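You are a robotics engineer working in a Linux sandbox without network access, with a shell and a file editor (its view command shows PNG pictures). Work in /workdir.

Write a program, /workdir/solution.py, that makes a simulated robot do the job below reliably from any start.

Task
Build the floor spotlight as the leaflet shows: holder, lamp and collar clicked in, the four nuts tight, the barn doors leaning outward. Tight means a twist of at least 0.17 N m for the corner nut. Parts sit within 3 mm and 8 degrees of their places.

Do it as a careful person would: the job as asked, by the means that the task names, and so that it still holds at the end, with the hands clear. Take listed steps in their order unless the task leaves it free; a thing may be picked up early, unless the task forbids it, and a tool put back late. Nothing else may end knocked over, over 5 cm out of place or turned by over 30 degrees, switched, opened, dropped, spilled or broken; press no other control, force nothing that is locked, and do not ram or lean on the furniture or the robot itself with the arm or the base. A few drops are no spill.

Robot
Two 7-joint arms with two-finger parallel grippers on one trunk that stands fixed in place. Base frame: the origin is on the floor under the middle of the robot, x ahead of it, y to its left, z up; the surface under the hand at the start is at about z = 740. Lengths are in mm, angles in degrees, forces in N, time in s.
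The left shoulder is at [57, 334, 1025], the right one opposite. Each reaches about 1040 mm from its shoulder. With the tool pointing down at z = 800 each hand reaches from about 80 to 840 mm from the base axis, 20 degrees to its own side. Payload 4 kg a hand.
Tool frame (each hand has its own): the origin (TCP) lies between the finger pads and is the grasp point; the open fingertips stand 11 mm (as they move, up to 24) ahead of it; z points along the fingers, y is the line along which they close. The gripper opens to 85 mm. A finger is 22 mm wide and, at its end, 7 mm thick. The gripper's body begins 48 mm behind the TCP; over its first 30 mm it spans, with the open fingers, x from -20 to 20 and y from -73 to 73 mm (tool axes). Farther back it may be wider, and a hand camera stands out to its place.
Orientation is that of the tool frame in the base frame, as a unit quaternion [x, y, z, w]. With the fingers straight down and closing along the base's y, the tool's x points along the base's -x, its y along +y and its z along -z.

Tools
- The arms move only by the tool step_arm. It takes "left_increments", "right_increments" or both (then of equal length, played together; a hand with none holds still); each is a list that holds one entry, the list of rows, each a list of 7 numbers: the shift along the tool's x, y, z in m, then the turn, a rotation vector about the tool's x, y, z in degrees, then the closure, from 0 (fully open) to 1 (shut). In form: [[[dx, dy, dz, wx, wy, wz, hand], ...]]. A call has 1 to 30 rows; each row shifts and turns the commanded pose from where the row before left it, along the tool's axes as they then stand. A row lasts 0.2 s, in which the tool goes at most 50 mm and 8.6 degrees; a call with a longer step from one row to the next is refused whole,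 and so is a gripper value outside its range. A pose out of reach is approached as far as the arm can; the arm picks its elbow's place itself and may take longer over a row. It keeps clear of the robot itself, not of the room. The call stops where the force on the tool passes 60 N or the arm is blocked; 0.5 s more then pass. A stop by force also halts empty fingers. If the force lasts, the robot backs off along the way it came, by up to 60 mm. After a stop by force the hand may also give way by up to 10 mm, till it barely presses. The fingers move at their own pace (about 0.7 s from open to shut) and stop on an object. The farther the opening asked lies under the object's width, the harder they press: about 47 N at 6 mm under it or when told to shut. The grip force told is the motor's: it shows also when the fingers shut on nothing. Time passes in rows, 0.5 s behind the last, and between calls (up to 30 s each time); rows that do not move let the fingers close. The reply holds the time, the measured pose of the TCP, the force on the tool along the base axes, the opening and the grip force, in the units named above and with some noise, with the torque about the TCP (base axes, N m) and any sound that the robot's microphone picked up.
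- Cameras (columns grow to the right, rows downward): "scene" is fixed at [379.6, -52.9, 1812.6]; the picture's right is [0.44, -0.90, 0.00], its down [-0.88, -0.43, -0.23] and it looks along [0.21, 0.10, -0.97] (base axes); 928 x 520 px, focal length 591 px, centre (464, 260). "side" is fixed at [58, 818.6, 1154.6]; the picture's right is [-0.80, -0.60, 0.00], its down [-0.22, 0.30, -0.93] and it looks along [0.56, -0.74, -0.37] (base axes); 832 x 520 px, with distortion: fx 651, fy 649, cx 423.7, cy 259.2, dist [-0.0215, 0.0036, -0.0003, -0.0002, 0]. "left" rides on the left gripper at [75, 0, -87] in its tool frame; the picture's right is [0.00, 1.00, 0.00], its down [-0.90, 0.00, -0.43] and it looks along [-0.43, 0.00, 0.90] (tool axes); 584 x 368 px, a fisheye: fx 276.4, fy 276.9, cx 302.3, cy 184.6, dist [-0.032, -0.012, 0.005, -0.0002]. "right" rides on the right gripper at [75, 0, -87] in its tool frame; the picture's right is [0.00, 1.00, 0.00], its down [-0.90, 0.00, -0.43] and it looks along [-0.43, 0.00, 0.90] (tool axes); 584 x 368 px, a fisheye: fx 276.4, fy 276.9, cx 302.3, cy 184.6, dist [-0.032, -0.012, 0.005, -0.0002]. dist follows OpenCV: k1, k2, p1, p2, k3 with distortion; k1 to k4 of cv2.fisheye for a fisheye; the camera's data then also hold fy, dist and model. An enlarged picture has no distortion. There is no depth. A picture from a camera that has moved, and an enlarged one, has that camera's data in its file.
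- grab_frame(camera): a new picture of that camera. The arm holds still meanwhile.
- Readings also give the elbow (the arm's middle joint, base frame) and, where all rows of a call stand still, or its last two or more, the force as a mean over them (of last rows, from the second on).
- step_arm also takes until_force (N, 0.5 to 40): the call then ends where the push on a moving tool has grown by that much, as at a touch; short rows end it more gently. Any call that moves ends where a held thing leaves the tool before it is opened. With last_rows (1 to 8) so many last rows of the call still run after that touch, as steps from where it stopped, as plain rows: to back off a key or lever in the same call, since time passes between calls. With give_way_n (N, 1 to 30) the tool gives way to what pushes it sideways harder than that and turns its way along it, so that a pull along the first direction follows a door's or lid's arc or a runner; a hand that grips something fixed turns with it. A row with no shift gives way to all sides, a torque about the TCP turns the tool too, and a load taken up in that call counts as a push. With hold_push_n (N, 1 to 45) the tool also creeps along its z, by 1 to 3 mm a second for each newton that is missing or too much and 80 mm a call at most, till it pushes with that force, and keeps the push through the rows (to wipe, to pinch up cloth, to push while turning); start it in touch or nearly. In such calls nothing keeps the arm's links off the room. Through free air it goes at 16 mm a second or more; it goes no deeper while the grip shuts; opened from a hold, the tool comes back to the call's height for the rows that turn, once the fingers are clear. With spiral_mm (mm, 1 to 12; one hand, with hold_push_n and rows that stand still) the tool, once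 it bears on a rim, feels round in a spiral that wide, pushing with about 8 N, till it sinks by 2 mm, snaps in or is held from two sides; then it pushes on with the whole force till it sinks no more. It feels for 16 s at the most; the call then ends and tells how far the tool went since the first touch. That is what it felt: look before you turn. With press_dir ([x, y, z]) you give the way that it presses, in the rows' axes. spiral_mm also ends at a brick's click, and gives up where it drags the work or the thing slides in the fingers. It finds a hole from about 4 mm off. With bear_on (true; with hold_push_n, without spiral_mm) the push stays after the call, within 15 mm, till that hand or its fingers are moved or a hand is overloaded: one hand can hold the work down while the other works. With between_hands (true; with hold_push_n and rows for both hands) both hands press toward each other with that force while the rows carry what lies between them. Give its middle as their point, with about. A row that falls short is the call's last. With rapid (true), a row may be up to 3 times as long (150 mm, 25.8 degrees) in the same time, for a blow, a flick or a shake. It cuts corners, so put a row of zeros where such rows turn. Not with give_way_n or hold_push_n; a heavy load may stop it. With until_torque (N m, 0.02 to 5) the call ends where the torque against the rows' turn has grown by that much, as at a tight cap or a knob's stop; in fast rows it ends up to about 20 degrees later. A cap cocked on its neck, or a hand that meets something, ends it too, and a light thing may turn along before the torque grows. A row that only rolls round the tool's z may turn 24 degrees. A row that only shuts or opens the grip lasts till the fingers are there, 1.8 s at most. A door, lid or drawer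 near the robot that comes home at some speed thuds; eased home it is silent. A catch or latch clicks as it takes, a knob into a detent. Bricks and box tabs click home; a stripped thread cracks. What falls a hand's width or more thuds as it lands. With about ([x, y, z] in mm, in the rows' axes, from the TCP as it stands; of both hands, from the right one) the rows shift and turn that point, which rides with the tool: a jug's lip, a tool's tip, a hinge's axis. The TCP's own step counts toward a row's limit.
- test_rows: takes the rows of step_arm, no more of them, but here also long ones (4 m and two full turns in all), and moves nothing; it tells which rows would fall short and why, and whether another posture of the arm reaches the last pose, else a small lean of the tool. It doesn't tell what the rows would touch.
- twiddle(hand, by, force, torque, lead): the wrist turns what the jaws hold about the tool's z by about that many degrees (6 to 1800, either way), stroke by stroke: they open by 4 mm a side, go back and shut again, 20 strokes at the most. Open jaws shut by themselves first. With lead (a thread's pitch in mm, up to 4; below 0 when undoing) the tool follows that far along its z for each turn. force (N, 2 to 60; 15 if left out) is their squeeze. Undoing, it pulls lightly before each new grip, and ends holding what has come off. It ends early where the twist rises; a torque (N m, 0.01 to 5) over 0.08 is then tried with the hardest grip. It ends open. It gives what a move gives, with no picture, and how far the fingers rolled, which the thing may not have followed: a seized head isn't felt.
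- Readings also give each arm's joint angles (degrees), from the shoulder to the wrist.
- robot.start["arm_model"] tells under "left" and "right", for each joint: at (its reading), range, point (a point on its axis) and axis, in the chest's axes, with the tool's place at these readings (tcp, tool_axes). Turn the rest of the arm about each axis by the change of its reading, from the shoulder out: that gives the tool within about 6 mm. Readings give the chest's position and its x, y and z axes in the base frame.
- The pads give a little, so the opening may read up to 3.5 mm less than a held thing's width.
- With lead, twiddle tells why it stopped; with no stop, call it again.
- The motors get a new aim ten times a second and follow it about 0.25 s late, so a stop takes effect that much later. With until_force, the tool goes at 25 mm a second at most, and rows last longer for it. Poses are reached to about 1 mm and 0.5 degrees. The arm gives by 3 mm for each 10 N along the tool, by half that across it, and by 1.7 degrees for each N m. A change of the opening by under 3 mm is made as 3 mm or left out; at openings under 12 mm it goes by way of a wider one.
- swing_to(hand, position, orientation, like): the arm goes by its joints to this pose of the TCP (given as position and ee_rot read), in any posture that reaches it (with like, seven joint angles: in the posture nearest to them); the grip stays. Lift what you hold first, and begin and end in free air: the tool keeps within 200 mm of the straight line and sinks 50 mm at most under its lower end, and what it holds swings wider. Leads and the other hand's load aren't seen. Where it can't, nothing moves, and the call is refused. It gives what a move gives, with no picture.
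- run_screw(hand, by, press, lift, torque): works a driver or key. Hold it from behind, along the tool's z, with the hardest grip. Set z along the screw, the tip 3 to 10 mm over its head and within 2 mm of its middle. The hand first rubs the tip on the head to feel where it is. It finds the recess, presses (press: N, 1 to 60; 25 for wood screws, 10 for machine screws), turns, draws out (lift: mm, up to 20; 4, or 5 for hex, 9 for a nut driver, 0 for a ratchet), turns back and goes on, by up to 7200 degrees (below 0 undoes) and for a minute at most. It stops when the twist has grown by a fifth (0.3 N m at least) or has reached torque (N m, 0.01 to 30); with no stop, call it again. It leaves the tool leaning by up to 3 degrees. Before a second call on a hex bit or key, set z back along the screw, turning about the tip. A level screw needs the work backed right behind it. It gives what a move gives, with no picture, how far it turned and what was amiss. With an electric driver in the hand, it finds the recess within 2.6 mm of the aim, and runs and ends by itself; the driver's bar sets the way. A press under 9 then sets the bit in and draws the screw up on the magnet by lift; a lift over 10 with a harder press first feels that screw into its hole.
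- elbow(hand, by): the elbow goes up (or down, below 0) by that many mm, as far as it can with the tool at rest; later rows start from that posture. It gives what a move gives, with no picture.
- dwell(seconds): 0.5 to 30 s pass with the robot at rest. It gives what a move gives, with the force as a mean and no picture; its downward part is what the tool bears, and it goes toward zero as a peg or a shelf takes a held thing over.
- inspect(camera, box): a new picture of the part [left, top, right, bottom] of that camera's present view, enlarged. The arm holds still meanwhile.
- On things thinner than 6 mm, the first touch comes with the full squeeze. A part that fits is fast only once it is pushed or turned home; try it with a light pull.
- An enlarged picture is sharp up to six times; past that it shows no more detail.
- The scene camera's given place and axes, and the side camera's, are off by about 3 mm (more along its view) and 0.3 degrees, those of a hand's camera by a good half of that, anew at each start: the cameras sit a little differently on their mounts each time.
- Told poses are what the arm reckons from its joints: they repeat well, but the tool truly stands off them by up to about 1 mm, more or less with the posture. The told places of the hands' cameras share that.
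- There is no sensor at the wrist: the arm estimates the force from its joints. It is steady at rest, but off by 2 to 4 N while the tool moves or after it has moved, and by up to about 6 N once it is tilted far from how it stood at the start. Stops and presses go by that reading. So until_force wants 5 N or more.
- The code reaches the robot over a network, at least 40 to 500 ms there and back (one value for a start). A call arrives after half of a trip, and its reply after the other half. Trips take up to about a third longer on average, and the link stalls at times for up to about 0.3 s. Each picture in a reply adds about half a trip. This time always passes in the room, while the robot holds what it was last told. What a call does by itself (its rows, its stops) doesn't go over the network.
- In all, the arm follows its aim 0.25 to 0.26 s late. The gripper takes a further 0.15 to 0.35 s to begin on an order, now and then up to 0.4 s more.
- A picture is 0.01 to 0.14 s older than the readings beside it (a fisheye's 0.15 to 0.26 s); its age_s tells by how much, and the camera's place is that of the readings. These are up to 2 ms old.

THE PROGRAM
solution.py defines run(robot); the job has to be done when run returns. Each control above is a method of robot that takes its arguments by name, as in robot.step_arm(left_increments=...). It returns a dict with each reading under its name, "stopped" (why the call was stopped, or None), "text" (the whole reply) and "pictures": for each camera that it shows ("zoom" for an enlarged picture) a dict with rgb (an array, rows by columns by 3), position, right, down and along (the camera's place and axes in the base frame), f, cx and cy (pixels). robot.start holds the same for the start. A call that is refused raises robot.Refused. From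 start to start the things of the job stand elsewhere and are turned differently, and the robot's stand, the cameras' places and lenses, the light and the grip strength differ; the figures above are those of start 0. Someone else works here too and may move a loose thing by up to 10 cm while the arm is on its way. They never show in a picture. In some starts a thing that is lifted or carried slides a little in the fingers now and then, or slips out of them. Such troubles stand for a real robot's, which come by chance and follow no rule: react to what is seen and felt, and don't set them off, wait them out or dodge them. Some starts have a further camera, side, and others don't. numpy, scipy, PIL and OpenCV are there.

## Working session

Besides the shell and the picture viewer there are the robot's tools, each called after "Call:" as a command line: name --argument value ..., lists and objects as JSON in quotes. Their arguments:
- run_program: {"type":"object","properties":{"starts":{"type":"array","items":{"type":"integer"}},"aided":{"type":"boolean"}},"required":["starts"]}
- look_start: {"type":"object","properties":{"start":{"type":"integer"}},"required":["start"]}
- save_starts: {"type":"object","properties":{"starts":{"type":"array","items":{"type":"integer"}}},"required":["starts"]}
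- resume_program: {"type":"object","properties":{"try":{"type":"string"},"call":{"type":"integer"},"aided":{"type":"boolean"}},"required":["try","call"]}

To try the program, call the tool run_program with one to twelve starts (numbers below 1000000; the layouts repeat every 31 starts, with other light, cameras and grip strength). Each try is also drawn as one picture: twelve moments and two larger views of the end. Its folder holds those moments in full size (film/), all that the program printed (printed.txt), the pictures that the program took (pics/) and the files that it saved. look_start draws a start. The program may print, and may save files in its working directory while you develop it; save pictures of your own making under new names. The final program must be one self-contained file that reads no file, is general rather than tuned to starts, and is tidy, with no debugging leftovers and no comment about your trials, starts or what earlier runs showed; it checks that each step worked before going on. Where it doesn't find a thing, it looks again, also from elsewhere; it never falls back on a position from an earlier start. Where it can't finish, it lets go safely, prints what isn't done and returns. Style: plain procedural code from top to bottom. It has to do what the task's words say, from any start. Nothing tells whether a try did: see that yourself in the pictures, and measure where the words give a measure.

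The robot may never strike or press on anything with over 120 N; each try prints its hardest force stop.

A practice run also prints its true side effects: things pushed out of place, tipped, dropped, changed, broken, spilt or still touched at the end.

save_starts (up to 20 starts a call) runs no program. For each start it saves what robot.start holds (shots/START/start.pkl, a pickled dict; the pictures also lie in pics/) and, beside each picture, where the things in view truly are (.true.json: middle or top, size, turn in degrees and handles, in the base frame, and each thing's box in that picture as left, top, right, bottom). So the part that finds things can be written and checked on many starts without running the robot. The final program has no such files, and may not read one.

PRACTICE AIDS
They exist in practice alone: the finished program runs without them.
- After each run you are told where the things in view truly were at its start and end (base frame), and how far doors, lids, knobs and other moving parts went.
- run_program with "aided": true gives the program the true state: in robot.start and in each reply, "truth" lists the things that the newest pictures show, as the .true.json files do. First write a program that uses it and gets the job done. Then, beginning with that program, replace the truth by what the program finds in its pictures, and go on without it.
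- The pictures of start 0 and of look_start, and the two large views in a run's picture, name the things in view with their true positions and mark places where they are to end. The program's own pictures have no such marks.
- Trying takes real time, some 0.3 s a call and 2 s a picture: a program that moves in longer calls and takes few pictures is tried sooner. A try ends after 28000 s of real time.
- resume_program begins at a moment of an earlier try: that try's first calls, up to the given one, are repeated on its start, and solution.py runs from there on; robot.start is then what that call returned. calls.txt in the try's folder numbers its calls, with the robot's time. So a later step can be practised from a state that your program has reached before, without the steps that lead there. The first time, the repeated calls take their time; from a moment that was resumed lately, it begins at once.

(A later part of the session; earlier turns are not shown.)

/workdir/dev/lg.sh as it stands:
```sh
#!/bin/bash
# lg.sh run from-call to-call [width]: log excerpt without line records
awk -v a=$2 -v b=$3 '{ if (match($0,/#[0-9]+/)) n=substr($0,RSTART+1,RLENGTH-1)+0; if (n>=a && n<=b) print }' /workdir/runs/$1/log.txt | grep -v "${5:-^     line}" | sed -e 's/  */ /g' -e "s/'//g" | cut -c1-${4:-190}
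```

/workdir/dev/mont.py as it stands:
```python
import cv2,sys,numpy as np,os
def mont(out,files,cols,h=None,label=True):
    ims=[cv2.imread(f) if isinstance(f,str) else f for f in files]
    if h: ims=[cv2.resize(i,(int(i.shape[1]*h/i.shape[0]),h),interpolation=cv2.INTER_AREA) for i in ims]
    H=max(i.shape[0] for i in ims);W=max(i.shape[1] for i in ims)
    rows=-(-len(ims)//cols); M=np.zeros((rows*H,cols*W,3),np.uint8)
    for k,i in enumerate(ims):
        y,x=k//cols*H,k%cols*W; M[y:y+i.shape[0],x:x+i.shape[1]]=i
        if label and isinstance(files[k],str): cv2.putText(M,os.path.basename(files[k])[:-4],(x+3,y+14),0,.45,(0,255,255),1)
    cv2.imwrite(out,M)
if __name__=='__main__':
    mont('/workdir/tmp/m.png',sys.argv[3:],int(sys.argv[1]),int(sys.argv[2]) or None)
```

View /workdir/tmp/m.png

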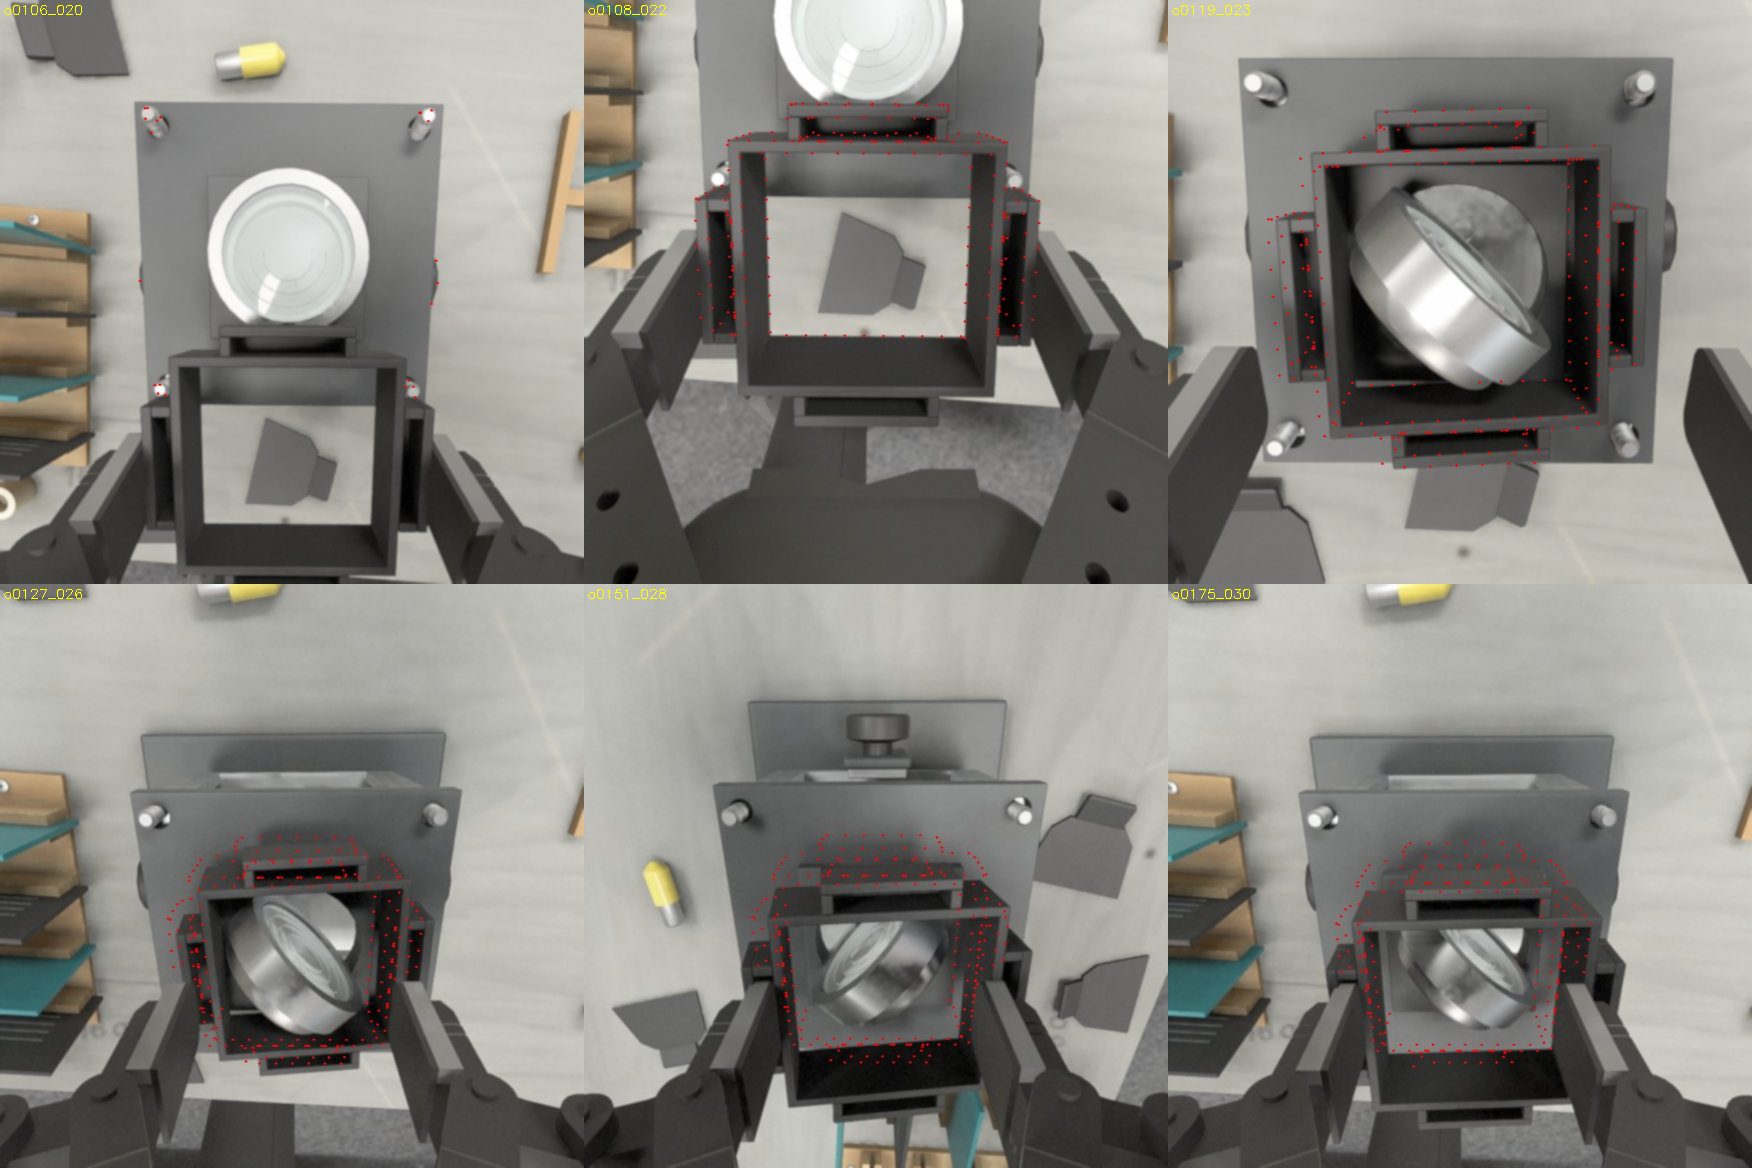

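```bash
cd /workdir && dev/lg.sh 025_start0 108 117 260 xxx | tail -12; echo ======; dev/lg.sh 025_start21 30 100 230 xxx | grep -v "truth\|STEP\|>"
```

```text
 #113 t189 step_arm {until_force: 8} [620.7 107.8 891.8] F [1.4 -0.7 -0.3] w 82.0 stopped in row 3 (right hand): the force on the tool changed by as much as was asked; the commanded pose now lies on the rows line, as far along as the tool got
 line right err [0.4 0.5 8.2] [0.2 -0.1 -0.2]
 #114 t206 step_arm {hold_push_n: 12, spiral_mm: 2.5} [618.6 104.5 886.9] F [3.0 7.2 6.6] w 82.0 the right tool went since the first touch: [-2.5, -3.1, -4.7]
 line right err [-0.2 -0.1 -3.9] [0.1 -0.2 0.5]
 line right err [-1.0 -5.2 -2.2] [-0.6 0.7 -0.4]
 > check_seat #117 t211 real331
 locate collar 0.50 at [622.6 106.3 876.8] moved [0.7 0.6 1.4] [0.1 1.2 1.5] o0119_023.jpg 0.0s
 locate collar 0.44 at [622.8 107.0 877.0] moved [-1.0 -1.4 1.0] [2.6 0.4 0.7] o0119_024.jpg 0.0s
======
 locate louvred panel 0.54 at [584.7 89.7 785.0] moved [-3.8 -4.0 -0.7] [-0.2 0.1 0.6] o0032_001.jpg 0.1s
 locate leaf rack 0.55 at [537.9 211.5 750.2] moved [1.5 -0.9 0.1] [0.1 0.1 0.6] o0032_002.jpg 0.1s
 locate panel rack 0.54 at [563.7 90.8 755.3] moved [-0.0 0.2 0.2] [-0.0 0.2 0.3] o0032_003.jpg 0.1s
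 locate plain panel 0.57 at [626.9 87.9 785.4] moved [0.3 0.4 -0.4] [-0.5 0.3 0.4] o0032_004.jpg 0.1s
 locate plain panel 0.67 at [542.6 91.6 785.2] moved [-0.1 0.0 -0.2] [-0.5 0.2 0.4] o0032_005.jpg 0.1s
 locate louvred panel 0.78 at [500.6 93.9 785.9] moved [-0.1 0.4 0.6] [-1.3 0.6 0.9] o0032_006.jpg 0.1s
 plan -1.2 first:right lean0 w3 gap16 gc0.7 last:right lean0 w3 gap23 gc0.7 0.5s
 travel right [584.5 89.9 860.6] ways 1 lack 0 err [0.2 -0.1 0.3] [0.3 -0.0 -0.1] q3 -36 1s
 locate louvred panel 0.43 at [584.6 89.9 785.0] moved [-0.1 0.2 0.0] [-0.0 -0.0 0.1] o0036_007.jpg 0.0s
 line right err [0.0 0.2 -0.7] [-0.1 -0.2 -0.1]
 #38 t58 step_arm {until_force: 8} [584.6 90.3 830.9] F [-0.6 0.0 0.0] w 13.3 
 line right err [0.1 0.3 0.2] [-0.1 -0.2 -0.1]
 shut right 2.9 F [-1.1 0.0 -0.1]
 line right err [-0.7 0.3 0.9] [-0.0 -0.1 0.2]
 locate louvred panel 0.50 at [584.0 90.1 825.9] moved [-0.0 0.0 0.1] [-0.0 -0.1 -0.2] o0042_008.jpg 0.1s
 plan 0.0 last:right lean0 w3 gap23 gc0.7 0.0s
 travel right [695.6 -137.0 969.5] ways 2 lack 0 err [-0.2 -0.8 -1.5] [-0.3 0.4 -0.2] q3 -30 5s
 locate chassis 0.70 at [697.0 -89.7 806.4] moved [0.1 1.7 0.5] [-0.3 0.2 0.2] o0045_009.jpg 0.2s
 locate louvred panel 0.48 at [695.4 -137.5 923.6] moved [-0.0 -0.1 0.2] [0.1 -0.0 -0.3] o0047_010.jpg 0.0s
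 locate louvred panel 0.47 at [695.6 -137.5 923.8] moved [0.2 -0.1 0.3] [0.1 0.3 -0.4] o0047_011.jpg 0.2s
 line right err [-0.0 -0.1 0.2] [0.1 -0.0 -0.2]
 line right err [-0.3 -0.8 -0.4] [0.1 -0.0 -0.2]
 line right err [0.7 -0.0 -0.2] [0.1 -0.0 -0.2]
 line right err [0.2 0.3 0.4] [0.1 0.1 0.3]
 #52 t78 step_arm {until_force: 8} [696.0 -133.8 858.8] F [-0.6 1.5 2.0] w 2.9 stopped in row 22 (right hand): the force on the tool changed by as much as was asked; the commanded pose now lies on the rows line, as far along as th
 line right err [-0.1 1.0 4.2] [0.2 0.1 0.2]
 line right err [-0.6 -0.1 0.0] [0.0 -0.0 0.1]
 locate louvred panel 0.87 at [695.9 -134.2 814.0] moved [0.0 -0.6 0.3] [0.6 -0.3 0.8] o0056_012.jpg 0.0s
 locate louvred panel 0.88 at [696.1 -134.7 814.0] moved [0.0 0.0 0.5] [-0.0 -0.2 0.9] o0056_013.jpg 0.0s
 plan 1.8 first:right lean7 w3 gap15 gc0.7 last:right lean8 w3 gap14 gc0.7 0.3s
 travel right [500.8 76.7 932.3] ways 2 lack 0 err [0.6 1.1 -0.2] [-0.2 -0.4 -0.4] q3 -47 5s
 locate louvred panel 0.92 at [500.4 91.2 786.0] moved [-0.1 -2.7 0.1] [-1.4 -0.2 -0.3] o0060_014.jpg 0.1s
 locate leaf 0.76 at [516.0 -17.7 744.5] moved [1.1 -0.4 0.0] [-0.0 -0.0 0.4] o0060_015.jpg 0.1s
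 locate leaf 0.81 at [444.3 116.9 745.4] moved [0.9 -0.6 1.0] [0.1 0.1 0.5] o0060_016.jpg 0.1s
 plan -1.2 first:right lean5 w3 gap16 gc0.7 last:right lean8 w3 gap14 gc0.7 0.2s
 travel right [500.2 84.2 863.1] ways 1 lack 0 err [-0.1 -0.1 -0.4] [0.1 0.2 0.1] q3 -44 1s
 locate louvred panel 0.45 at [500.5 91.5 786.0] moved [0.0 0.3 -0.0] [-0.1 0.0 0.1] o0064_017.jpg 0.1s
 line right err [-0.5 0.3 -0.2] [0.2 0.2 -0.0]
 #66 t96 step_arm {until_force: 8} [500.4 87.4 832.8] F [0.3 0.1 0.7] w 13.0 
 line right err [0.1 0.0 -0.5] [-0.3 -0.1 -0.0]
 shut right 2.9 F [0.1 0.1 0.6]
 line right err [0.6 -0.3 0.6] [-0.0 -0.1 -0.0]
 locate louvred panel 0.26 at [501.2 91.4 826.7] moved [-0.0 0.1 0.0] [-0.0 -0.1 0.1] o0070_018.jpg 0.0s
 locate louvred panel 0.32 at [500.7 81.9 834.9] moved [-0.4 -9.3 8.6] [1.4 -0.1 0.0] o0070_019.jpg 0.2s
 plan 0.0 last:right lean7 w3 gap14 gc0.7 0.0s
 travel right [691.7 -44.5 970.9] ways 1 lack 0 err [0.0 0.1 -0.4] [0.0 0.0 0.2] q3 -22 4s
 locate chassis 0.67 at [697.0 -89.7 806.5] moved [0.0 0.0 0.1] [-0.0 0.1 0.0] o0073_020.jpg 0.1s
 locate louvred panel 0.26 at [698.0 -44.5 924.5] moved [-0.0 -0.1 0.0] [0.3 -0.0 -0.1] o0075_021.jpg 0.0s
 locate louvred panel 0.73 at [690.1 -44.2 937.5] moved [-7.9 0.2 13.2] [0.1 10.3 -0.6] o0075_022.jpg 0.2s
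 line right err [-0.3 -0.5 0.5] [-0.0 -0.1 0.1]
 line right err [0.1 -0.3 3.0] [-0.1 -0.2 -0.2]
 line right err [0.1 0.7 6.9] [0.0 -0.5 -0.2]
 line right err [-0.6 0.7 8.8] [0.2 -0.7 -0.0]
 #80 t112 step_arm {until_force: 8} [693.7 -44.8 936.6] F [-1.3 -2.1 0.3] w 3.2 stopped in row 3 (right hand): the force on the tool changed by as much as was asked; the commanded pose now lies on the rows line, as far along as th
 line right err [0.0 -0.1 94.4] [0.1 -0.0 -0.2]
 #81 t130 step_arm {hold_push_n: 12, spiral_mm: 2.5} [689.8 -44.4 934.8] F [-2.6 -4.1 8.9] w 3.2 the right tool went since the first touch: [-3.7, 0.5, -1.7]
 line right err [0.3 -1.0 -5.3] [-0.3 0.2 0.9]
 line right err [-0.8 2.7 -2.2] [0.4 0.2 0.5]
 !! put_home the louvred panel will not go in
 plan 0.0 last:right lean18 w3 gap7 gc0.7 0.0s
 travel right [693.7 -44.7 957.6] ways 1 lack 0 err [-0.5 -0.2 0.1] [0.2 0.3 -0.0] q3 -20 1s
 locate chassis 0.67 at [697.2 -89.6 806.7] moved [0.1 0.1 0.3] [0.0 0.0 0.0] o0086_023.jpg 0.1s
 locate louvred panel 0.80 at [697.6 -44.9 925.1] moved [0.0 0.0 -0.1] [-0.1 0.0 -0.4] o0088_024.jpg 0.0s
 line right err [0.8 -0.2 -0.3] [0.1 0.3 0.0]
 line right err [-0.2 -0.8 0.6] [0.0 -0.1 -0.2]
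 line right err [-0.6 0.0 3.4] [-0.2 -0.2 -0.5]
 line right err [-0.3 -0.1 6.0] [-0.0 -0.1 0.1]
 #93 t140 step_arm {until_force: 8} [694.5 -45.3 935.7] F [-0.6 -2.3 1.4] w 3.2 stopped in row 4 (right hand): the force on the tool changed by as much as was asked; the commanded pose now lies on the rows line, as far along as th
 line right err [0.6 -0.7 93.1] [0.1 -0.1 0.3]
 #94 t157 step_arm {hold_push_n: 12, spiral_mm: 2.5} [687.7 -47.4 932.5] F [-1.1 -1.5 8.1] w 2.9 the right tool went since the first touch: [-6.4, -2.6, -2.9]
 line right err [-1.4 -0.3 -5.1] [-0.2 0.2 -0.8]
 line right err [0.7 -1.3 -0.9] [-0.1 0.2 -0.0]
 !! put_home the louvred panel will not go in
 plan 0.0 last:right lean18 w3 gap7 gc0.7 0.0s
 travel right [693.9 -44.6 958.0] ways 1 lack 0 err [-0.6 -0.3 -1.5] [0.1 0.1 0.0] q3 -18 1s
 locate chassis 0.68 at [697.0 -89.6 806.9] moved [-0.1 0.0 0.1] [-0.0 -0.0 0.0] o0099_025.jpg 0.1s
 locate louvred panel 0.81 at [697.5 -45.0 924.0] moved [0.0 0.1 -0.0] [-0.3 0.0 -0.2] o0101_026.jpg 0.0s
 line right err [0.6 -0.1 -0.6] [-0.2 0.1 -0.2]
 line right err [-0.7 1.1 13.0] [0.3 -0.7 -0.2]
 line right err [-1.3 -1.4 -5.9] [-0.2 0.6 0.2]
 line right err [-0.8 -0.9 -3.1] [-0.3 0.7 -0.2]
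```

```bash
cd /workdir && grep -n "locate louvred\|plan \|!!" runs/025_start7/log.txt | tail -18 | cut -c1-150; python3 dev/mont.py 4 450 runs/025_start21/o*_0{08,17,18,21,22,24}.jpg $(grep -A14 "put_home" runs/025_start7/log.txt | grep "locate louvred" | head -2 | grep -o "o0.*jpg" | sed 's|^|runs/025_start7/|')
```

```text
290:   locate louvred panel 0.81 at [573.5 165.2 785.3] moved [-0.8 1.4 -0.6] [0.3 -0.1 0.2] o0264_048.jpg 0.1s
293:  plan -1.2 first:right lean1 w3 gap17 gc0.7 last:right lean0 w3 gap17 gc0.7  0.5s
296:   locate louvred panel 0.47 at [491.7 147.1 785.4] moved [0.1 -0.2 0.0] [0.0 -0.0 -0.3] o0268_049.jpg 0.0s
303:   locate louvred panel 0.48 at [490.9 147.2 825.9] moved [-0.1 -0.1 0.3] [0.1 -0.1 0.2] o0274_050.jpg 0.0s
305:   locate louvred panel 0.49 at [490.9 147.1 825.9] moved [-0.1 -0.1 0.7] [0.1 -0.1 0.2] o0274_051.jpg 0.2s
308:  plan 0.0 last:right lean0 w3 gap15 gc0.7  0.0s
312:   locate louvred panel 0.49 at [599.0 -75.5 923.8] moved [-0.0 0.0 0.1] [-0.0 -0.0 0.1] o0279_053.jpg 0.0s
314:   locate louvred panel 0.67 at [595.8 -75.9 918.1] moved [-3.3 -0.4 -5.8] [-3.0 24.9 0.2] o0279_054.jpg 0.2s
325:  !! put_home the louvred panel will not go in
328:  plan 0.0 last:right lean25 w3 gap1 gc0.7  0.0s
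332:   locate louvred panel 0.70 at [598.7 -73.8 924.4] moved [0.0 -0.1 0.0] [0.3 0.0 0.1] o0292_056.jpg 0.0s
342:  !! put_home the louvred panel will not go in
345:  plan 0.0 last:right lean25 w3 gap1 gc0.7  0.0s
349:   locate louvred panel 0.71 at [599.1 -74.1 924.0] moved [0.0 -0.0 -0.0] [0.1 0.0 0.2] o0304_058.jpg 0.0s
359:  !! put_home the louvred panel will not go in
362:  plan 0.0 last:right lean25 w3 gap1 gc0.7  0.0s
366:   locate louvred panel 0.69 at [598.2 -74.5 924.6] moved [0.0 0.0 -0.0] [-0.1 -0.0 0.1] o0316_060.jpg 0.0s
377:  !! put_home the louvred panel will not go in
```

View /workdir/tmp/m.png

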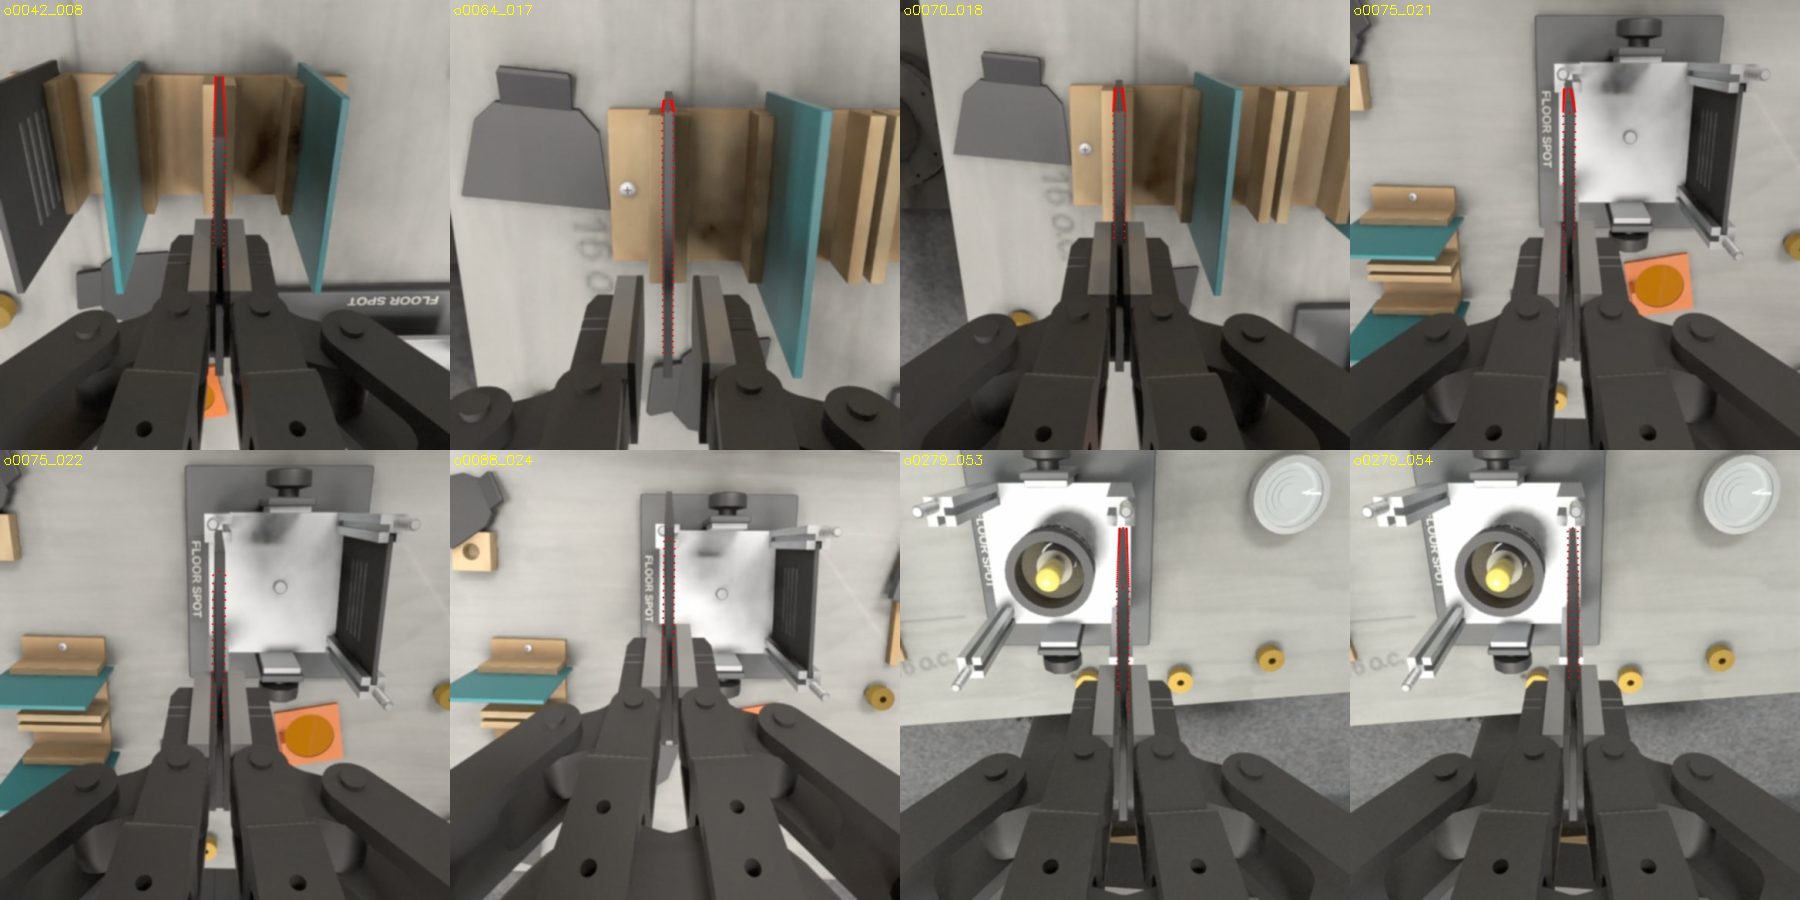

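```bash
cd /workdir && grep -n "STEP\|!!" runs/025_start2/log.txt | awk '{printf "%s ", $0}' | sed 's/[0-9]*:STEP//g; s/  */ /g' | cut -c300-1500; echo; dev/lg.sh 025_start2 205 290 150 | grep -v "^ >\|travel"
```

```text
leaf #200 16 leaf #204 16 leaf #214 16 leaf #233 16 leaf #247 17 leaf #247 17 leaf #254 17 leaf #264 17 leaf #283 17 leaf #297 18 leaf #297 18 leaf #304 18 leaf #308 18 leaf #318 18 leaf #336 399: !! check_seat the leaf is not in its seat 400: !! put_home the leaf is not in its seat 18 leaf #350 18 leaf #354 18 leaf #364 18 leaf #380 19 leaf #380 19 leaf #387 19 leaf #397 19 leaf #415 509: !! check_seat the leaf is not in its seat 510: !! put_home the leaf is not in its seat 19 leaf #433 19 leaf #440 19 leaf #450 552: !! put_home the leaf will not go in 19 leaf #463 571: !! put_home the leaf will not go in 19 leaf #476 19 leaf #492 

 #210 t327 step_arm {until_force: 8} [574.7 534.8 764.2] F [-1.9 0.8 0.3] w 38.0 
 shut left 30.0 F [-1.2 -0.3 1.2]
 locate leaf 0.91 at [581.3 559.5 783.2] moved [-0.2 -0.1 -0.6] [0.1 0.4 1.2] o0214_038.jpg 0.1s
 truth off [-0.3 -0.5 0.8] tilt 114 mine 114 yaw 167.0 mine 167
STEP 16 leaf #214
 plan 5.1 first:left lean180 w30 gap0 gc1.1 taken w3 0.8s
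 locate leaf 0.94 at [519.6 -79.4 980.7] moved [-0.2 0.7 -0.0] [0.2 -0.2 0.2] o0218_039.jpg 0.0s
 truth off [-0.6 -0.6 0.3] tilt 82 mine 83 yaw 20.0 mine 21
 locate leaf 0.91 at [519.0 -79.3 980.4] moved [-0.6 0.2 -0.3] [-0.3 0.5 -0.1] o0222_040.jpg 0.0s
 truth off [0.0 -0.7 0.6] tilt 82 mine 82 yaw 20.0 mine 21
 #225 t354 step_arm {until_force: 8} [523.2 -109.8 996.5] F [-1.7 -0.7 1.9] w 12.8 
 shut right 2.4 F [-1.0 0.2 1.7]
 locate leaf 0.83 at [519.2 -79.2 979.8] moved [0.2 0.2 -0.3] [-0.2 0.1 -0.0] o0233_041.jpg 0.1s
 truth off [0.8 -0.8 1.2] tilt 81 mine 82 yaw 21.0 mine 21
STEP 16 leaf #233
 plan 0.0 last:right lean38 w3 gap16 gc0.5 0.0s
 locate chassis 0.63 at [626.7 66.1 805.8] moved [-0.1 -1.1 0.1] [-0.1 0.0 0.1] o0236_042.jpg 0.1s
 locate collar 0.84 at [626.1 66.5 874.5] moved [0.0 -0.0 -0.1] [0.1 -0.0 -0.2] o0236_043.jpg 0.0s
 locate leaf 0.75 at [625.6 110.3 926.4] moved [-0.1 -0.2 -0.1] [0.3 -0.0 0.0] o0238_044.jpg 0.0s
 truth off [-0.6 0.7 1.6] tilt 1 mine 0 yaw 1.0 mine 1
 #243 t382 step_arm {until_force: 8} [616.5 121.7 932.8] F [2.5 -0.4 5.0] w 2.4 
 locate leaf 0.43 at [625.8 110.5 900.4] moved [-0.0 0.1 -0.2] [-0.3 -0.0 -0.1] o0247_045.jpg 0.0s
 truth off [0.2 2.5 0.6] tilt 7 mine 0 yaw 0.0 mine 0
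 locate leaf 0.33 at [625.6 110.4 900.4] moved [-0.1 0.2 -0.3] [-0.5 -0.0 -0.1] o0247_046.jpg 0.0s
 truth off [0.4 2.6 0.6] tilt 7 mine 0 yaw 0.0 mine 0
STEP 16 leaf #247
STEP 17 leaf #247
 plan 8.4 first:left lean8 w30 gap5 gc1.2 taken w3 2.2s
 locate leaf 0.77 at [650.5 442.4 748.6] moved [0.6 -0.7 1.7] [0.2 3.3 0.4] o0254_047.jpg 0.1s
 truth off [-1.5 0.6 -1.6] tilt 109 mine 112 yaw 43.0 mine 44
 locate leaf rack 0.54 at [550.4 410.5 749.4] moved [-0.1 0.2 -0.8] [0.0 -0.0 -0.1] o0254_048.jpg 0.1s
 locate reflector 0.76 at [738.8 401.4 755.5] moved [-0.5 -0.3 0.4] [-0.1 -0.2 0.2] o0254_049.jpg 0.0s
 truth off [0.2 -0.4 -0.5] tilt 0 mine 0 yaw 107.0 mine 0
 locate holder 0.90 at [648.3 370.5 752.2] moved [-0.0 -0.2 0.2] [-0.0 -0.0 0.2] o0254_050.jpg 0.0s
 truth off [-0.3 -0.5 -0.2] tilt 0 mine 0 yaw 0.0 mine 0
STEP 17 leaf #254
 plan 5.4 first:left lean9 w30 gap5 gc1.2 taken w3 2.3s
 locate leaf 0.67 at [650.9 442.0 748.2] moved [0.4 -0.4 -0.4] [0.1 0.0 0.6] o0258_051.jpg 0.0s
 truth off [-1.9 1.0 -1.2] tilt 109 mine 112 yaw 43.0 mine 45
 #260 t418 step_arm {until_force: 8} [634.5 462.9 771.0] F [-0.1 -0.4 0.8] w 37.6 
 shut left 29.6 F [-0.1 -0.3 1.1]
 locate leaf 0.74 at [649.7 443.3 785.9] moved [-1.4 1.5 -1.6] [-1.2 -2.2 0.4] o0264_052.jpg 0.1s
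 truth off [0.3 -0.3 1.1] tilt 109 mine 110 yaw 44.0 mine 45
STEP 17 leaf #264
 plan 4.8 first:left lean180 w30 gap0 gc1.2 taken w3 0.6s
 locate leaf 0.79 at [519.6 -79.9 980.0] moved [-0.5 -0.9 -0.5] [0.2 -0.4 -0.8] o0268_053.jpg 0.0s
 truth off [-0.6 -0.1 1.0] tilt 69 mine 70 yaw 0.0 mine -1
 locate leaf 0.68 at [518.8 -79.8 979.9] moved [-0.7 0.1 -0.0] [0.1 -1.4 1.1] o0273_054.jpg 0.0s
 truth off [0.2 -0.2 1.1] tilt 69 mine 70 yaw 0.0 mine -0
 #276 t445 step_arm {until_force: 8} [522.6 -104.2 999.6] F [-0.1 -0.2 3.0] w 12.8 
 shut right 2.4 F [-1.1 1.2 4.4]
 locate leaf 0.53 at [518.6 -80.2 979.2] moved [-0.4 -0.3 -0.3] [-0.6 0.3 -0.1] o0283_055.jpg 0.0s
 truth off [0.4 -0.8 0.8] tilt 68 mine 69 yaw 0.0 mine -0
STEP 17 leaf #283
 plan 0.0 last:right lean23 w3 gap18 gc0.5 0.0s
 locate chassis 0.64 at [626.7 66.5 806.4] moved [0.0 0.4 0.6] [0.0 0.1 -0.0] o0286_056.jpg 0.1s
 locate collar 0.81 at [626.5 66.6 874.9] moved [0.4 -0.3 -0.2] [0.1 0.1 -0.2] o0286_057.jpg 0.0s
 locate leaf 0.51 at [582.4 65.7 926.8] moved [0.4 -0.1 0.1] [0.1 -0.0 0.1] o0288_058.jpg 0.0s
 truth off [-1.4 1.3 1.2] tilt 0 mine 0 yaw 91.0 mine 90
```

```bash
cd /workdir && dev/lg.sh 025_start2 330 350 135 | grep -v "^ >\|travel\|chassis"; echo ...; dev/lg.sh 025_start2 404 492 135 | grep -v "^ >\|travel\|chassis\|STEP"
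```

```text
STEP 18 leaf #336
 plan 0.0 last:right lean24 w3 gap19 gc0.6 0.0s
 locate collar 0.81 at [626.1 66.5 874.4] moved [-0.6 0.4 -0.3] [-0.1 -0.1 0.2] o0339_069.jpg 0.0s
 locate leaf 0.54 at [627.1 22.9 927.5] moved [-0.2 -0.2 0.2] [0.1 0.2 0.1] o0341_070.jpg 0.0s
 truth off [-0.1 0.1 0.5] tilt 1 mine 0 yaw -180.0 mine -180
 #346 t562 step_arm {until_force: 8} [627.0 9.7 938.6] F [-1.4 0.0 6.9] w 2.0 
 locate leaf 0.22 at [626.7 23.3 901.7] moved [-0.1 0.4 0.5] [1.0 -1.3 2.6] o0350_071.jpg 0.0s
 truth off [0.3 -2.3 -0.7] tilt 7 mine 2 yaw -180.0 mine -177
 locate leaf 0.31 at [626.3 24.1 902.0] moved [-0.1 1.3 1.4] [0.4 -0.4 0.9] o0350_072.jpg 0.0s
 truth off [0.7 -3.1 -1.0] tilt 7 mine 1 yaw -180.0 mine -179
 !! check_seat the leaf is not in its seat
 !! put_home the leaf is not in its seat
STEP 18 leaf #350
 plan 2.0 first:right lean25 w3 gap19 gc0.6 last:right lean24 w3 gap18 gc0.6 1.3s
...
 #407 t674 step_arm {until_force: 8} [407.1 -104.1 971.1] F [-0.1 0.1 3.9] w 12.8 
 shut right 2.4 F [-1.1 -0.1 3.5]
 locate leaf 0.88 at [430.1 -77.2 981.6] moved [-0.2 0.1 -0.0] [0.1 0.2 -0.4] o0415_089.jpg 0.0s
 truth off [-0.1 -1.8 -0.6] tilt 124 mine 125 yaw -45.0 mine -46
 plan 0.0 last:right lean63 w3 gap15 gc0.6 0.0s
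 locate collar 0.00 at [626.3 65.1 874.0] moved [0.0 0.0 0.0] [0.0 0.0 0.0] o0419_091.jpg 0.0s
 locate leaf 0.82 at [668.9 65.3 927.3] moved [-0.0 -0.2 -0.1] [-0.0 0.1 -0.1] o0421_092.jpg 0.0s
 truth off [0.1 -0.3 1.7] tilt 1 mine 0 yaw -89.0 mine -90
 #426 t708 step_arm {until_force: 8} [682.3 64.3 948.4] F [0.0 0.7 4.3] w 2.0 stopped in row 5 (right hand): the force on the tool chan
 #427 t717 step_arm {hold_push_n: 12, spiral_mm: 2.5} [683.8 66.4 934.0] F [-1.6 -1.5 5.2] w 2.4 the right tool went since the first to
 locate leaf 0.55 at [670.3 68.4 902.3] moved [-0.7 0.0 0.4] [-0.3 1.1 -0.6] o0432_093.jpg 0.0s
 truth off [2.7 -1.4 -1.3] tilt 7 mine 2 yaw -90.0 mine -90
 locate leaf 0.55 at [669.4 65.3 900.3] moved [-0.5 -0.2 0.1] [-0.3 2.4 -0.0] o0432_094.jpg 0.0s
 truth off [3.6 1.7 0.7] tilt 7 mine 2 yaw -90.0 mine -89
 !! check_seat the leaf is not in its seat
 !! put_home the leaf is not in its seat
 plan 4.7 first:left lean62 w3 gap19 gc0.6 last:left lean63 w3 gap17 gc0.6 0.7s
 locate leaf 0.65 at [676.7 65.2 900.5] moved [6.4 -3.2 -1.7] [1.8 -1.5 -0.9] o0440_095.jpg 0.1s
 truth off [-3.7 1.8 0.5] tilt 7 mine 3 yaw -90.0 mine -91
 plan 1.6 first:left lean60 w3 gap21 gc0.6 last:left lean63 w3 gap17 gc0.6 0.7s
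 locate leaf 0.48 at [676.6 64.9 900.6] moved [-0.1 -0.3 0.1] [-0.1 -0.1 -0.1] o0444_096.jpg 0.0s
 truth off [-3.6 2.1 0.4] tilt 7 mine 3 yaw -90.0 mine -91
 #446 t751 step_arm {until_force: 8} [689.1 63.6 935.4] F [-0.3 1.0 3.0] w 13.6 
 shut left 2.4 F [-4.1 0.8 4.3]
 locate leaf 0.49 at [676.2 65.8 940.5] moved [-0.0 0.0 0.0] [-0.1 -0.1 -0.1] o0450_097.jpg 0.0s
 truth off [-1.2 2.2 -0.5] tilt 2 mine 3 yaw -90.0 mine -91
 locate leaf 0.34 at [676.5 66.1 940.0] moved [-0.0 0.0 -0.0] [0.1 0.1 0.0] o0450_098.jpg 0.0s
 truth off [-1.5 1.9 -0.0] tilt 2 mine 3 yaw -90.0 mine -91
 plan 0.0 last:left lean63 w3 gap18 gc0.6 0.0s
 locate collar 0.00 at [625.4 66.2 873.9] moved [0.0 0.0 0.0] [0.0 -0.0 -0.0] o0453_100.jpg 0.0s
 locate leaf 0.63 at [670.2 65.6 926.4] moved [-0.2 -0.2 0.2] [0.2 0.2 -0.8] o0455_101.jpg 0.1s
 truth off [-1.2 2.4 -0.4] tilt 3 mine 0 yaw -88.0 mine -90
 #460 t766 step_arm {until_force: 8} [682.7 67.8 950.9] F [-1.7 0.0 2.2] w 2.0 stopped in row 4 (left hand): the force on the tool chan
 #461 t783 step_arm {hold_push_n: 12, spiral_mm: 2.5} [682.7 67.6 945.6] F [-0.3 -0.4 7.5] w 2.4 the left tool went since the first tou
 !! put_home the leaf will not go in
 plan 0.0 last:left lean63 w3 gap17 gc0.6 0.0s
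 locate collar 0.00 at [625.5 66.4 873.8] moved [0.0 0.0 0.0] [0.0 -0.0 -0.0] o0466_103.jpg 0.0s
 locate leaf 0.56 at [669.4 66.5 925.6] moved [-0.1 0.1 -0.0] [-0.1 -0.2 0.0] o0468_104.jpg 0.1s
 truth off [0.6 6.5 3.4] tilt 7 mine 1 yaw -91.0 mine -89
 #473 t795 step_arm {until_force: 8} [682.0 67.4 945.5] F [0.1 0.3 3.4] w 2.0 stopped in row 5 (left hand): the force on the tool chang
 #474 t812 step_arm {hold_push_n: 12, spiral_mm: 2.5} [681.1 67.9 943.7] F [2.0 -2.8 8.4] w 2.0 the left tool went since the first touc
 !! put_home the leaf will not go in
 plan 0.0 last:left lean63 w3 gap17 gc0.6 0.0s
 locate collar 0.00 at [625.5 66.5 873.8] moved [0.0 0.0 0.0] [0.0 0.0 -0.0] o0479_106.jpg 0.0s
 locate leaf 0.58 at [669.2 66.5 925.9] moved [-0.2 0.2 -0.0] [-0.1 0.3 -0.2] o0481_107.jpg 0.0s
 truth off [1.8 8.5 5.1] tilt 11 mine 1 yaw -94.0 mine -90
 #486 t824 step_arm {until_force: 8} [681.8 67.1 943.3] F [-3.2 -1.0 1.5] w 2.4 stopped in row 6 (left hand): the force on the tool cha
 #487 t842 step_arm {hold_push_n: 12, spiral_mm: 2.5} [683.0 66.8 941.3] F [-0.9 -0.4 8.8] w 2.4 the left tool went since the first tou
 locate leaf 0.35 at [670.5 66.3 905.7] moved [0.6 0.1 -1.0] [-0.4 0.1 -0.5] o0492_108.jpg 0.0s
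 truth off [3.5 -2.3 0.3] tilt 38 mine 1 yaw -96.0 mine -89
 locate leaf 0.35 at [668.4 67.1 900.4] moved [-0.8 0.2 0.3] [-0.1 1.4 0.2] o0492_109.jpg 0.0s
 truth off [5.6 -3.1 5.6] tilt 38 mine 1 yaw -96.0 mine -89
```

```bash
cd /workdir && grep -n "STEP\|!!\|> study" runs/025_start8/log.txt | awk '{printf "%s ", $0}' | sed 's/[0-9]*:STEP//g; s/  */ /g' | cut -c1-1100; echo; grep -m1 -A75 "STEP" runs/025_start8/log.txt | grep -v "^  >\|STEP" | sed 's/  */ /g' | cut -c1-170 | tail -52
```

```text
6: > study #36 t28 real83 10: > study #44 t56 real105 14: > study #52 t65 real116 17: > study #59 t74 real127 20: > study #66 t83 real137 24: > study #75 t101 real156 29: > study #85 t120 real175 32: > study #92 t129 real188 37: > study #102 t149 real210 42: > study #112 t165 real230 46: > study #120 t179 real244 51: > study #130 t197 real263 54: > study #137 t207 real274 58: > study #146 t223 real290 61: > study #153 t233 real303 64: > study #160 t242 real314 70: > study #171 t260 real332 0 holder #178 0 holder #185 0 holder #195 114: !! check_seat the holder is not in its seat 115: !! put_home the holder is not in its seat 119: > study #222 t325 real442 122: > study #229 t340 real455 125: > study #236 t348 real465 128: > study #243 t357 real477 131: > study #250 t366 real487 135: > study #259 t384 real508 140: > study #269 t403 real527 143: > study #276 t412 real538 147: > study #285 t430 real555 151: > study #294 t445 real574 155: > study #302 t458 real587 161: > study #313 t476 real603 165: > study #321 t486 real614 170: > study #331 t504 real629 173: > study #338 t513 real638 17

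 plan -1.5 first:left lean0 w24 gap10 gc0.4 last:left lean0 w24 gap6 gc0.4 0.5s
 travel left [565.2 139.0 798.4] ways 1 lack 0 err [0.1 0.1 -0.6] [-0.0 0.0 0.1] q3 -27 1s
 locate holder 0.77 at [565.4 138.9 752.2] moved [0.2 -0.1 -0.1] [0.1 -0.1 -0.0] o0189_002.jpg 0.0s
 truth off [-0.4 -0.9 -0.2] tilt 0 mine 0 yaw 130.0 mine 150
 line left err [-0.1 -0.7 -0.5] [-0.1 0.1 0.1]
 #191 t290 step_arm {'until_force': 8} [565.8 138.8 768.4] F [-0.1 -0.8 1.1] w 32.3 
 line left err [0.4 -0.0 0.0] [-0.1 -0.0 0.2]
 shut left 23.9 F [0.0 -0.8 1.1]
 line left err [0.3 0.2 0.3] [-0.0 -0.0 0.1]
 locate holder 0.62 at [565.6 139.7 792.5] moved [-0.1 0.6 -0.1] [-0.1 -0.1 -0.0] o0195_003.jpg 0.0s
 truth off [-0.6 -0.7 -0.5] tilt 0 mine 0 yaw 130.0 mine 150
 plan 0.0 last:left lean0 w24 gap6 gc0.4 0.0s
 travel left [701.9 118.6 912.6] ways 8 lack 0 err [0.1 -0.6 0.5] [-0.2 -0.1 0.2] q3 -34 4s
 locate chassis 0.65 at [702.6 119.0 805.8] moved [0.3 -0.3 0.0] [0.0 -0.2 0.2] o0198_004.jpg 0.3s
 locate holder 0.76 at [702.4 118.8 897.2] moved [0.2 -0.2 -0.0] [0.1 -0.1 -0.0] o0200_005.jpg 0.0s
 truth off [-0.4 0.2 -0.2] tilt 0 mine 0 yaw 89.0 mine 109
 line left err [-0.1 -0.2 0.4] [-0.1 0.2 -0.0]
 line left err [0.2 0.9 -0.0] [0.3 -0.1 -0.0]
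 line left err [0.2 0.4 -0.2] [0.3 -0.1 -0.0]
 line left err [-0.0 0.2 -0.4] [-0.0 0.1 -0.0]
 #205 t306 step_arm {'until_force': 8} [703.0 118.2 807.8] F [0.5 0.0 2.8] w 23.9 stopped in row 3 (left hand): the force on the tool changed by as much as was asked; the
 line left err [0.9 -0.4 8.1] [-0.1 0.0 -0.0]
 #206 t314 step_arm {'hold_push_n': 12, 'spiral_mm': 2.5} [700.9 118.8 805.7] F [2.2 -1.8 2.3] w 23.9 the left tool went since the first touch: [-2.2, 0.5, -1.9] | stoppe
 line left err [-0.4 -0.1 0.3] [0.0 0.0 -0.0]
 locate holder 0.76 at [702.0 119.2 790.1] moved [-0.1 0.2 0.3] [-0.0 -0.0 0.0] o0210_006.jpg 0.0s
 truth off [-1.0 -0.2 -0.1] tilt 3 mine 3 yaw 88.0 mine 108
 locate holder 0.76 at [702.0 119.3 790.0] moved [-0.6 0.3 2.2] [-0.8 -2.6 0.0] o0210_007.jpg 0.0s
 truth off [-1.0 -0.3 0.0] tilt 3 mine 3 yaw 88.0 mine 109
 !! check_seat the holder is not in its seat
 !! put_home the holder is not in its seat
 travel left [197.0 706.0 960.0] ways 2 lack 0 err [0.4 -0.2 0.5] [-0.1 0.1 -0.1] q3 -6 7s
 travel left [677.9 267.3 998.0] ways 1 lack 0 err [0.6 0.6 -1.1] [0.1 0.2 0.0] q3 -32 5s
 travel left [651.1 139.4 998.0] ways 1 lack 0 err [0.5 0.4 -0.3] [-0.2 -0.2 0.1] q3 -19 3s
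 travel left [698.6 72.9 998.0] ways 1 lack 0 err [-0.3 -0.2 -0.2] [0.3 0.2 0.0] q3 -33 2s
 travel left [638.6 -43.1 998.0] ways 1 lack 0 err [-0.2 -0.3 -0.2] [-0.0 0.1 -0.0] q3 -18 2s
 travel left [484.4 269.7 998.0] ways 1 lack 0 err [-0.2 0.1 -0.3] [-0.2 -0.2 -0.1] q3 -38 3s
 travel left [446.5 144.7 998.0] ways 1 lack 0 err [0.2 0.3 0.1] [0.3 -0.0 0.1] q3 -32 2s
 travel left [830.9 272.7 986.2] ways 1 lack 0 err [0.2 -0.4 0.4] [0.0 -0.1 0.1] q3 -35 3s
 travel left [810.2 143.7 986.2] ways 1 lack 0 err [0.2 0.3 -0.7] [0.1 -0.1 -0.2] q3 -19 2s
 travel left [197.0 706.0 960.0] ways 1 lack 0 err [-0.1 0.2 0.3] [0.1 -0.2 -0.2] q3 -13 6s
 travel right [433.9 20.3 998.0] ways 1 lack 0 err [-1.2 0.5 -0.9] [-0.2 0.1 -0.2] q3 -34 6s
 travel right [510.3 -85.6 998.0] ways 1 lack 0 err [-0.9 0.4 -0.8] [0.2 -0.2 0.1] q3 -47 3s
 travel right [197.0 -706.0 960.0] ways 1 lack 0 err [0.7 -0.4 0.6] [-0.2 -0.0 0.2] q3 -9 6s
 travel left [811.2 102.9 966.9] ways 1 lack 0 err [1.4 1.1 -0.8] [-0.1 0.2 0.4] q3 -40 6s
 line left err [-0.9 -1.9 0.3] [-0.2 -0.0 -0.2]
 travel left [763.2 -18.5 966.9] ways 1 lack 0 err [-0.9 -1.9 0.3] [-0.2 -0.0 -0.2] q3 -12 3s
 travel left [657.3 454.5 998.0] ways 1 lack 0 err [-0.5 0.1 1.5] [0.2 0.3 -0.1] q3 -28 4s
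 travel left [670.1 324.5 998.0] ways 1 lack 0 err [0.1 0.3 1.6] [0.4 -0.3 0.1] q3 -15 2s
 travel left [197.0 706.0 960.0] ways 1 lack 0 err [-0.2 -0.6 0.9] [-0.1 -0.1 0.0] q3 1 7s
 travel right [652.1 -150.4 998.0] ways 1 lack 0 err [1.0 -1.0 0.7] [0.1 0.1 -0.2] q3 -26 5s
 travel right [676.6 -278.7 998.0] ways 1 lack 0 err [0.5 -0.0 -0.4] [0.1 -0.0 0.0] q3 -42 3s
 travel right [197.0 -706.0 960.0] ways 1 lack 0 err [0.1 -0.6 0.9] [-0.2 0.1 0.2] q3 -19 6s
```

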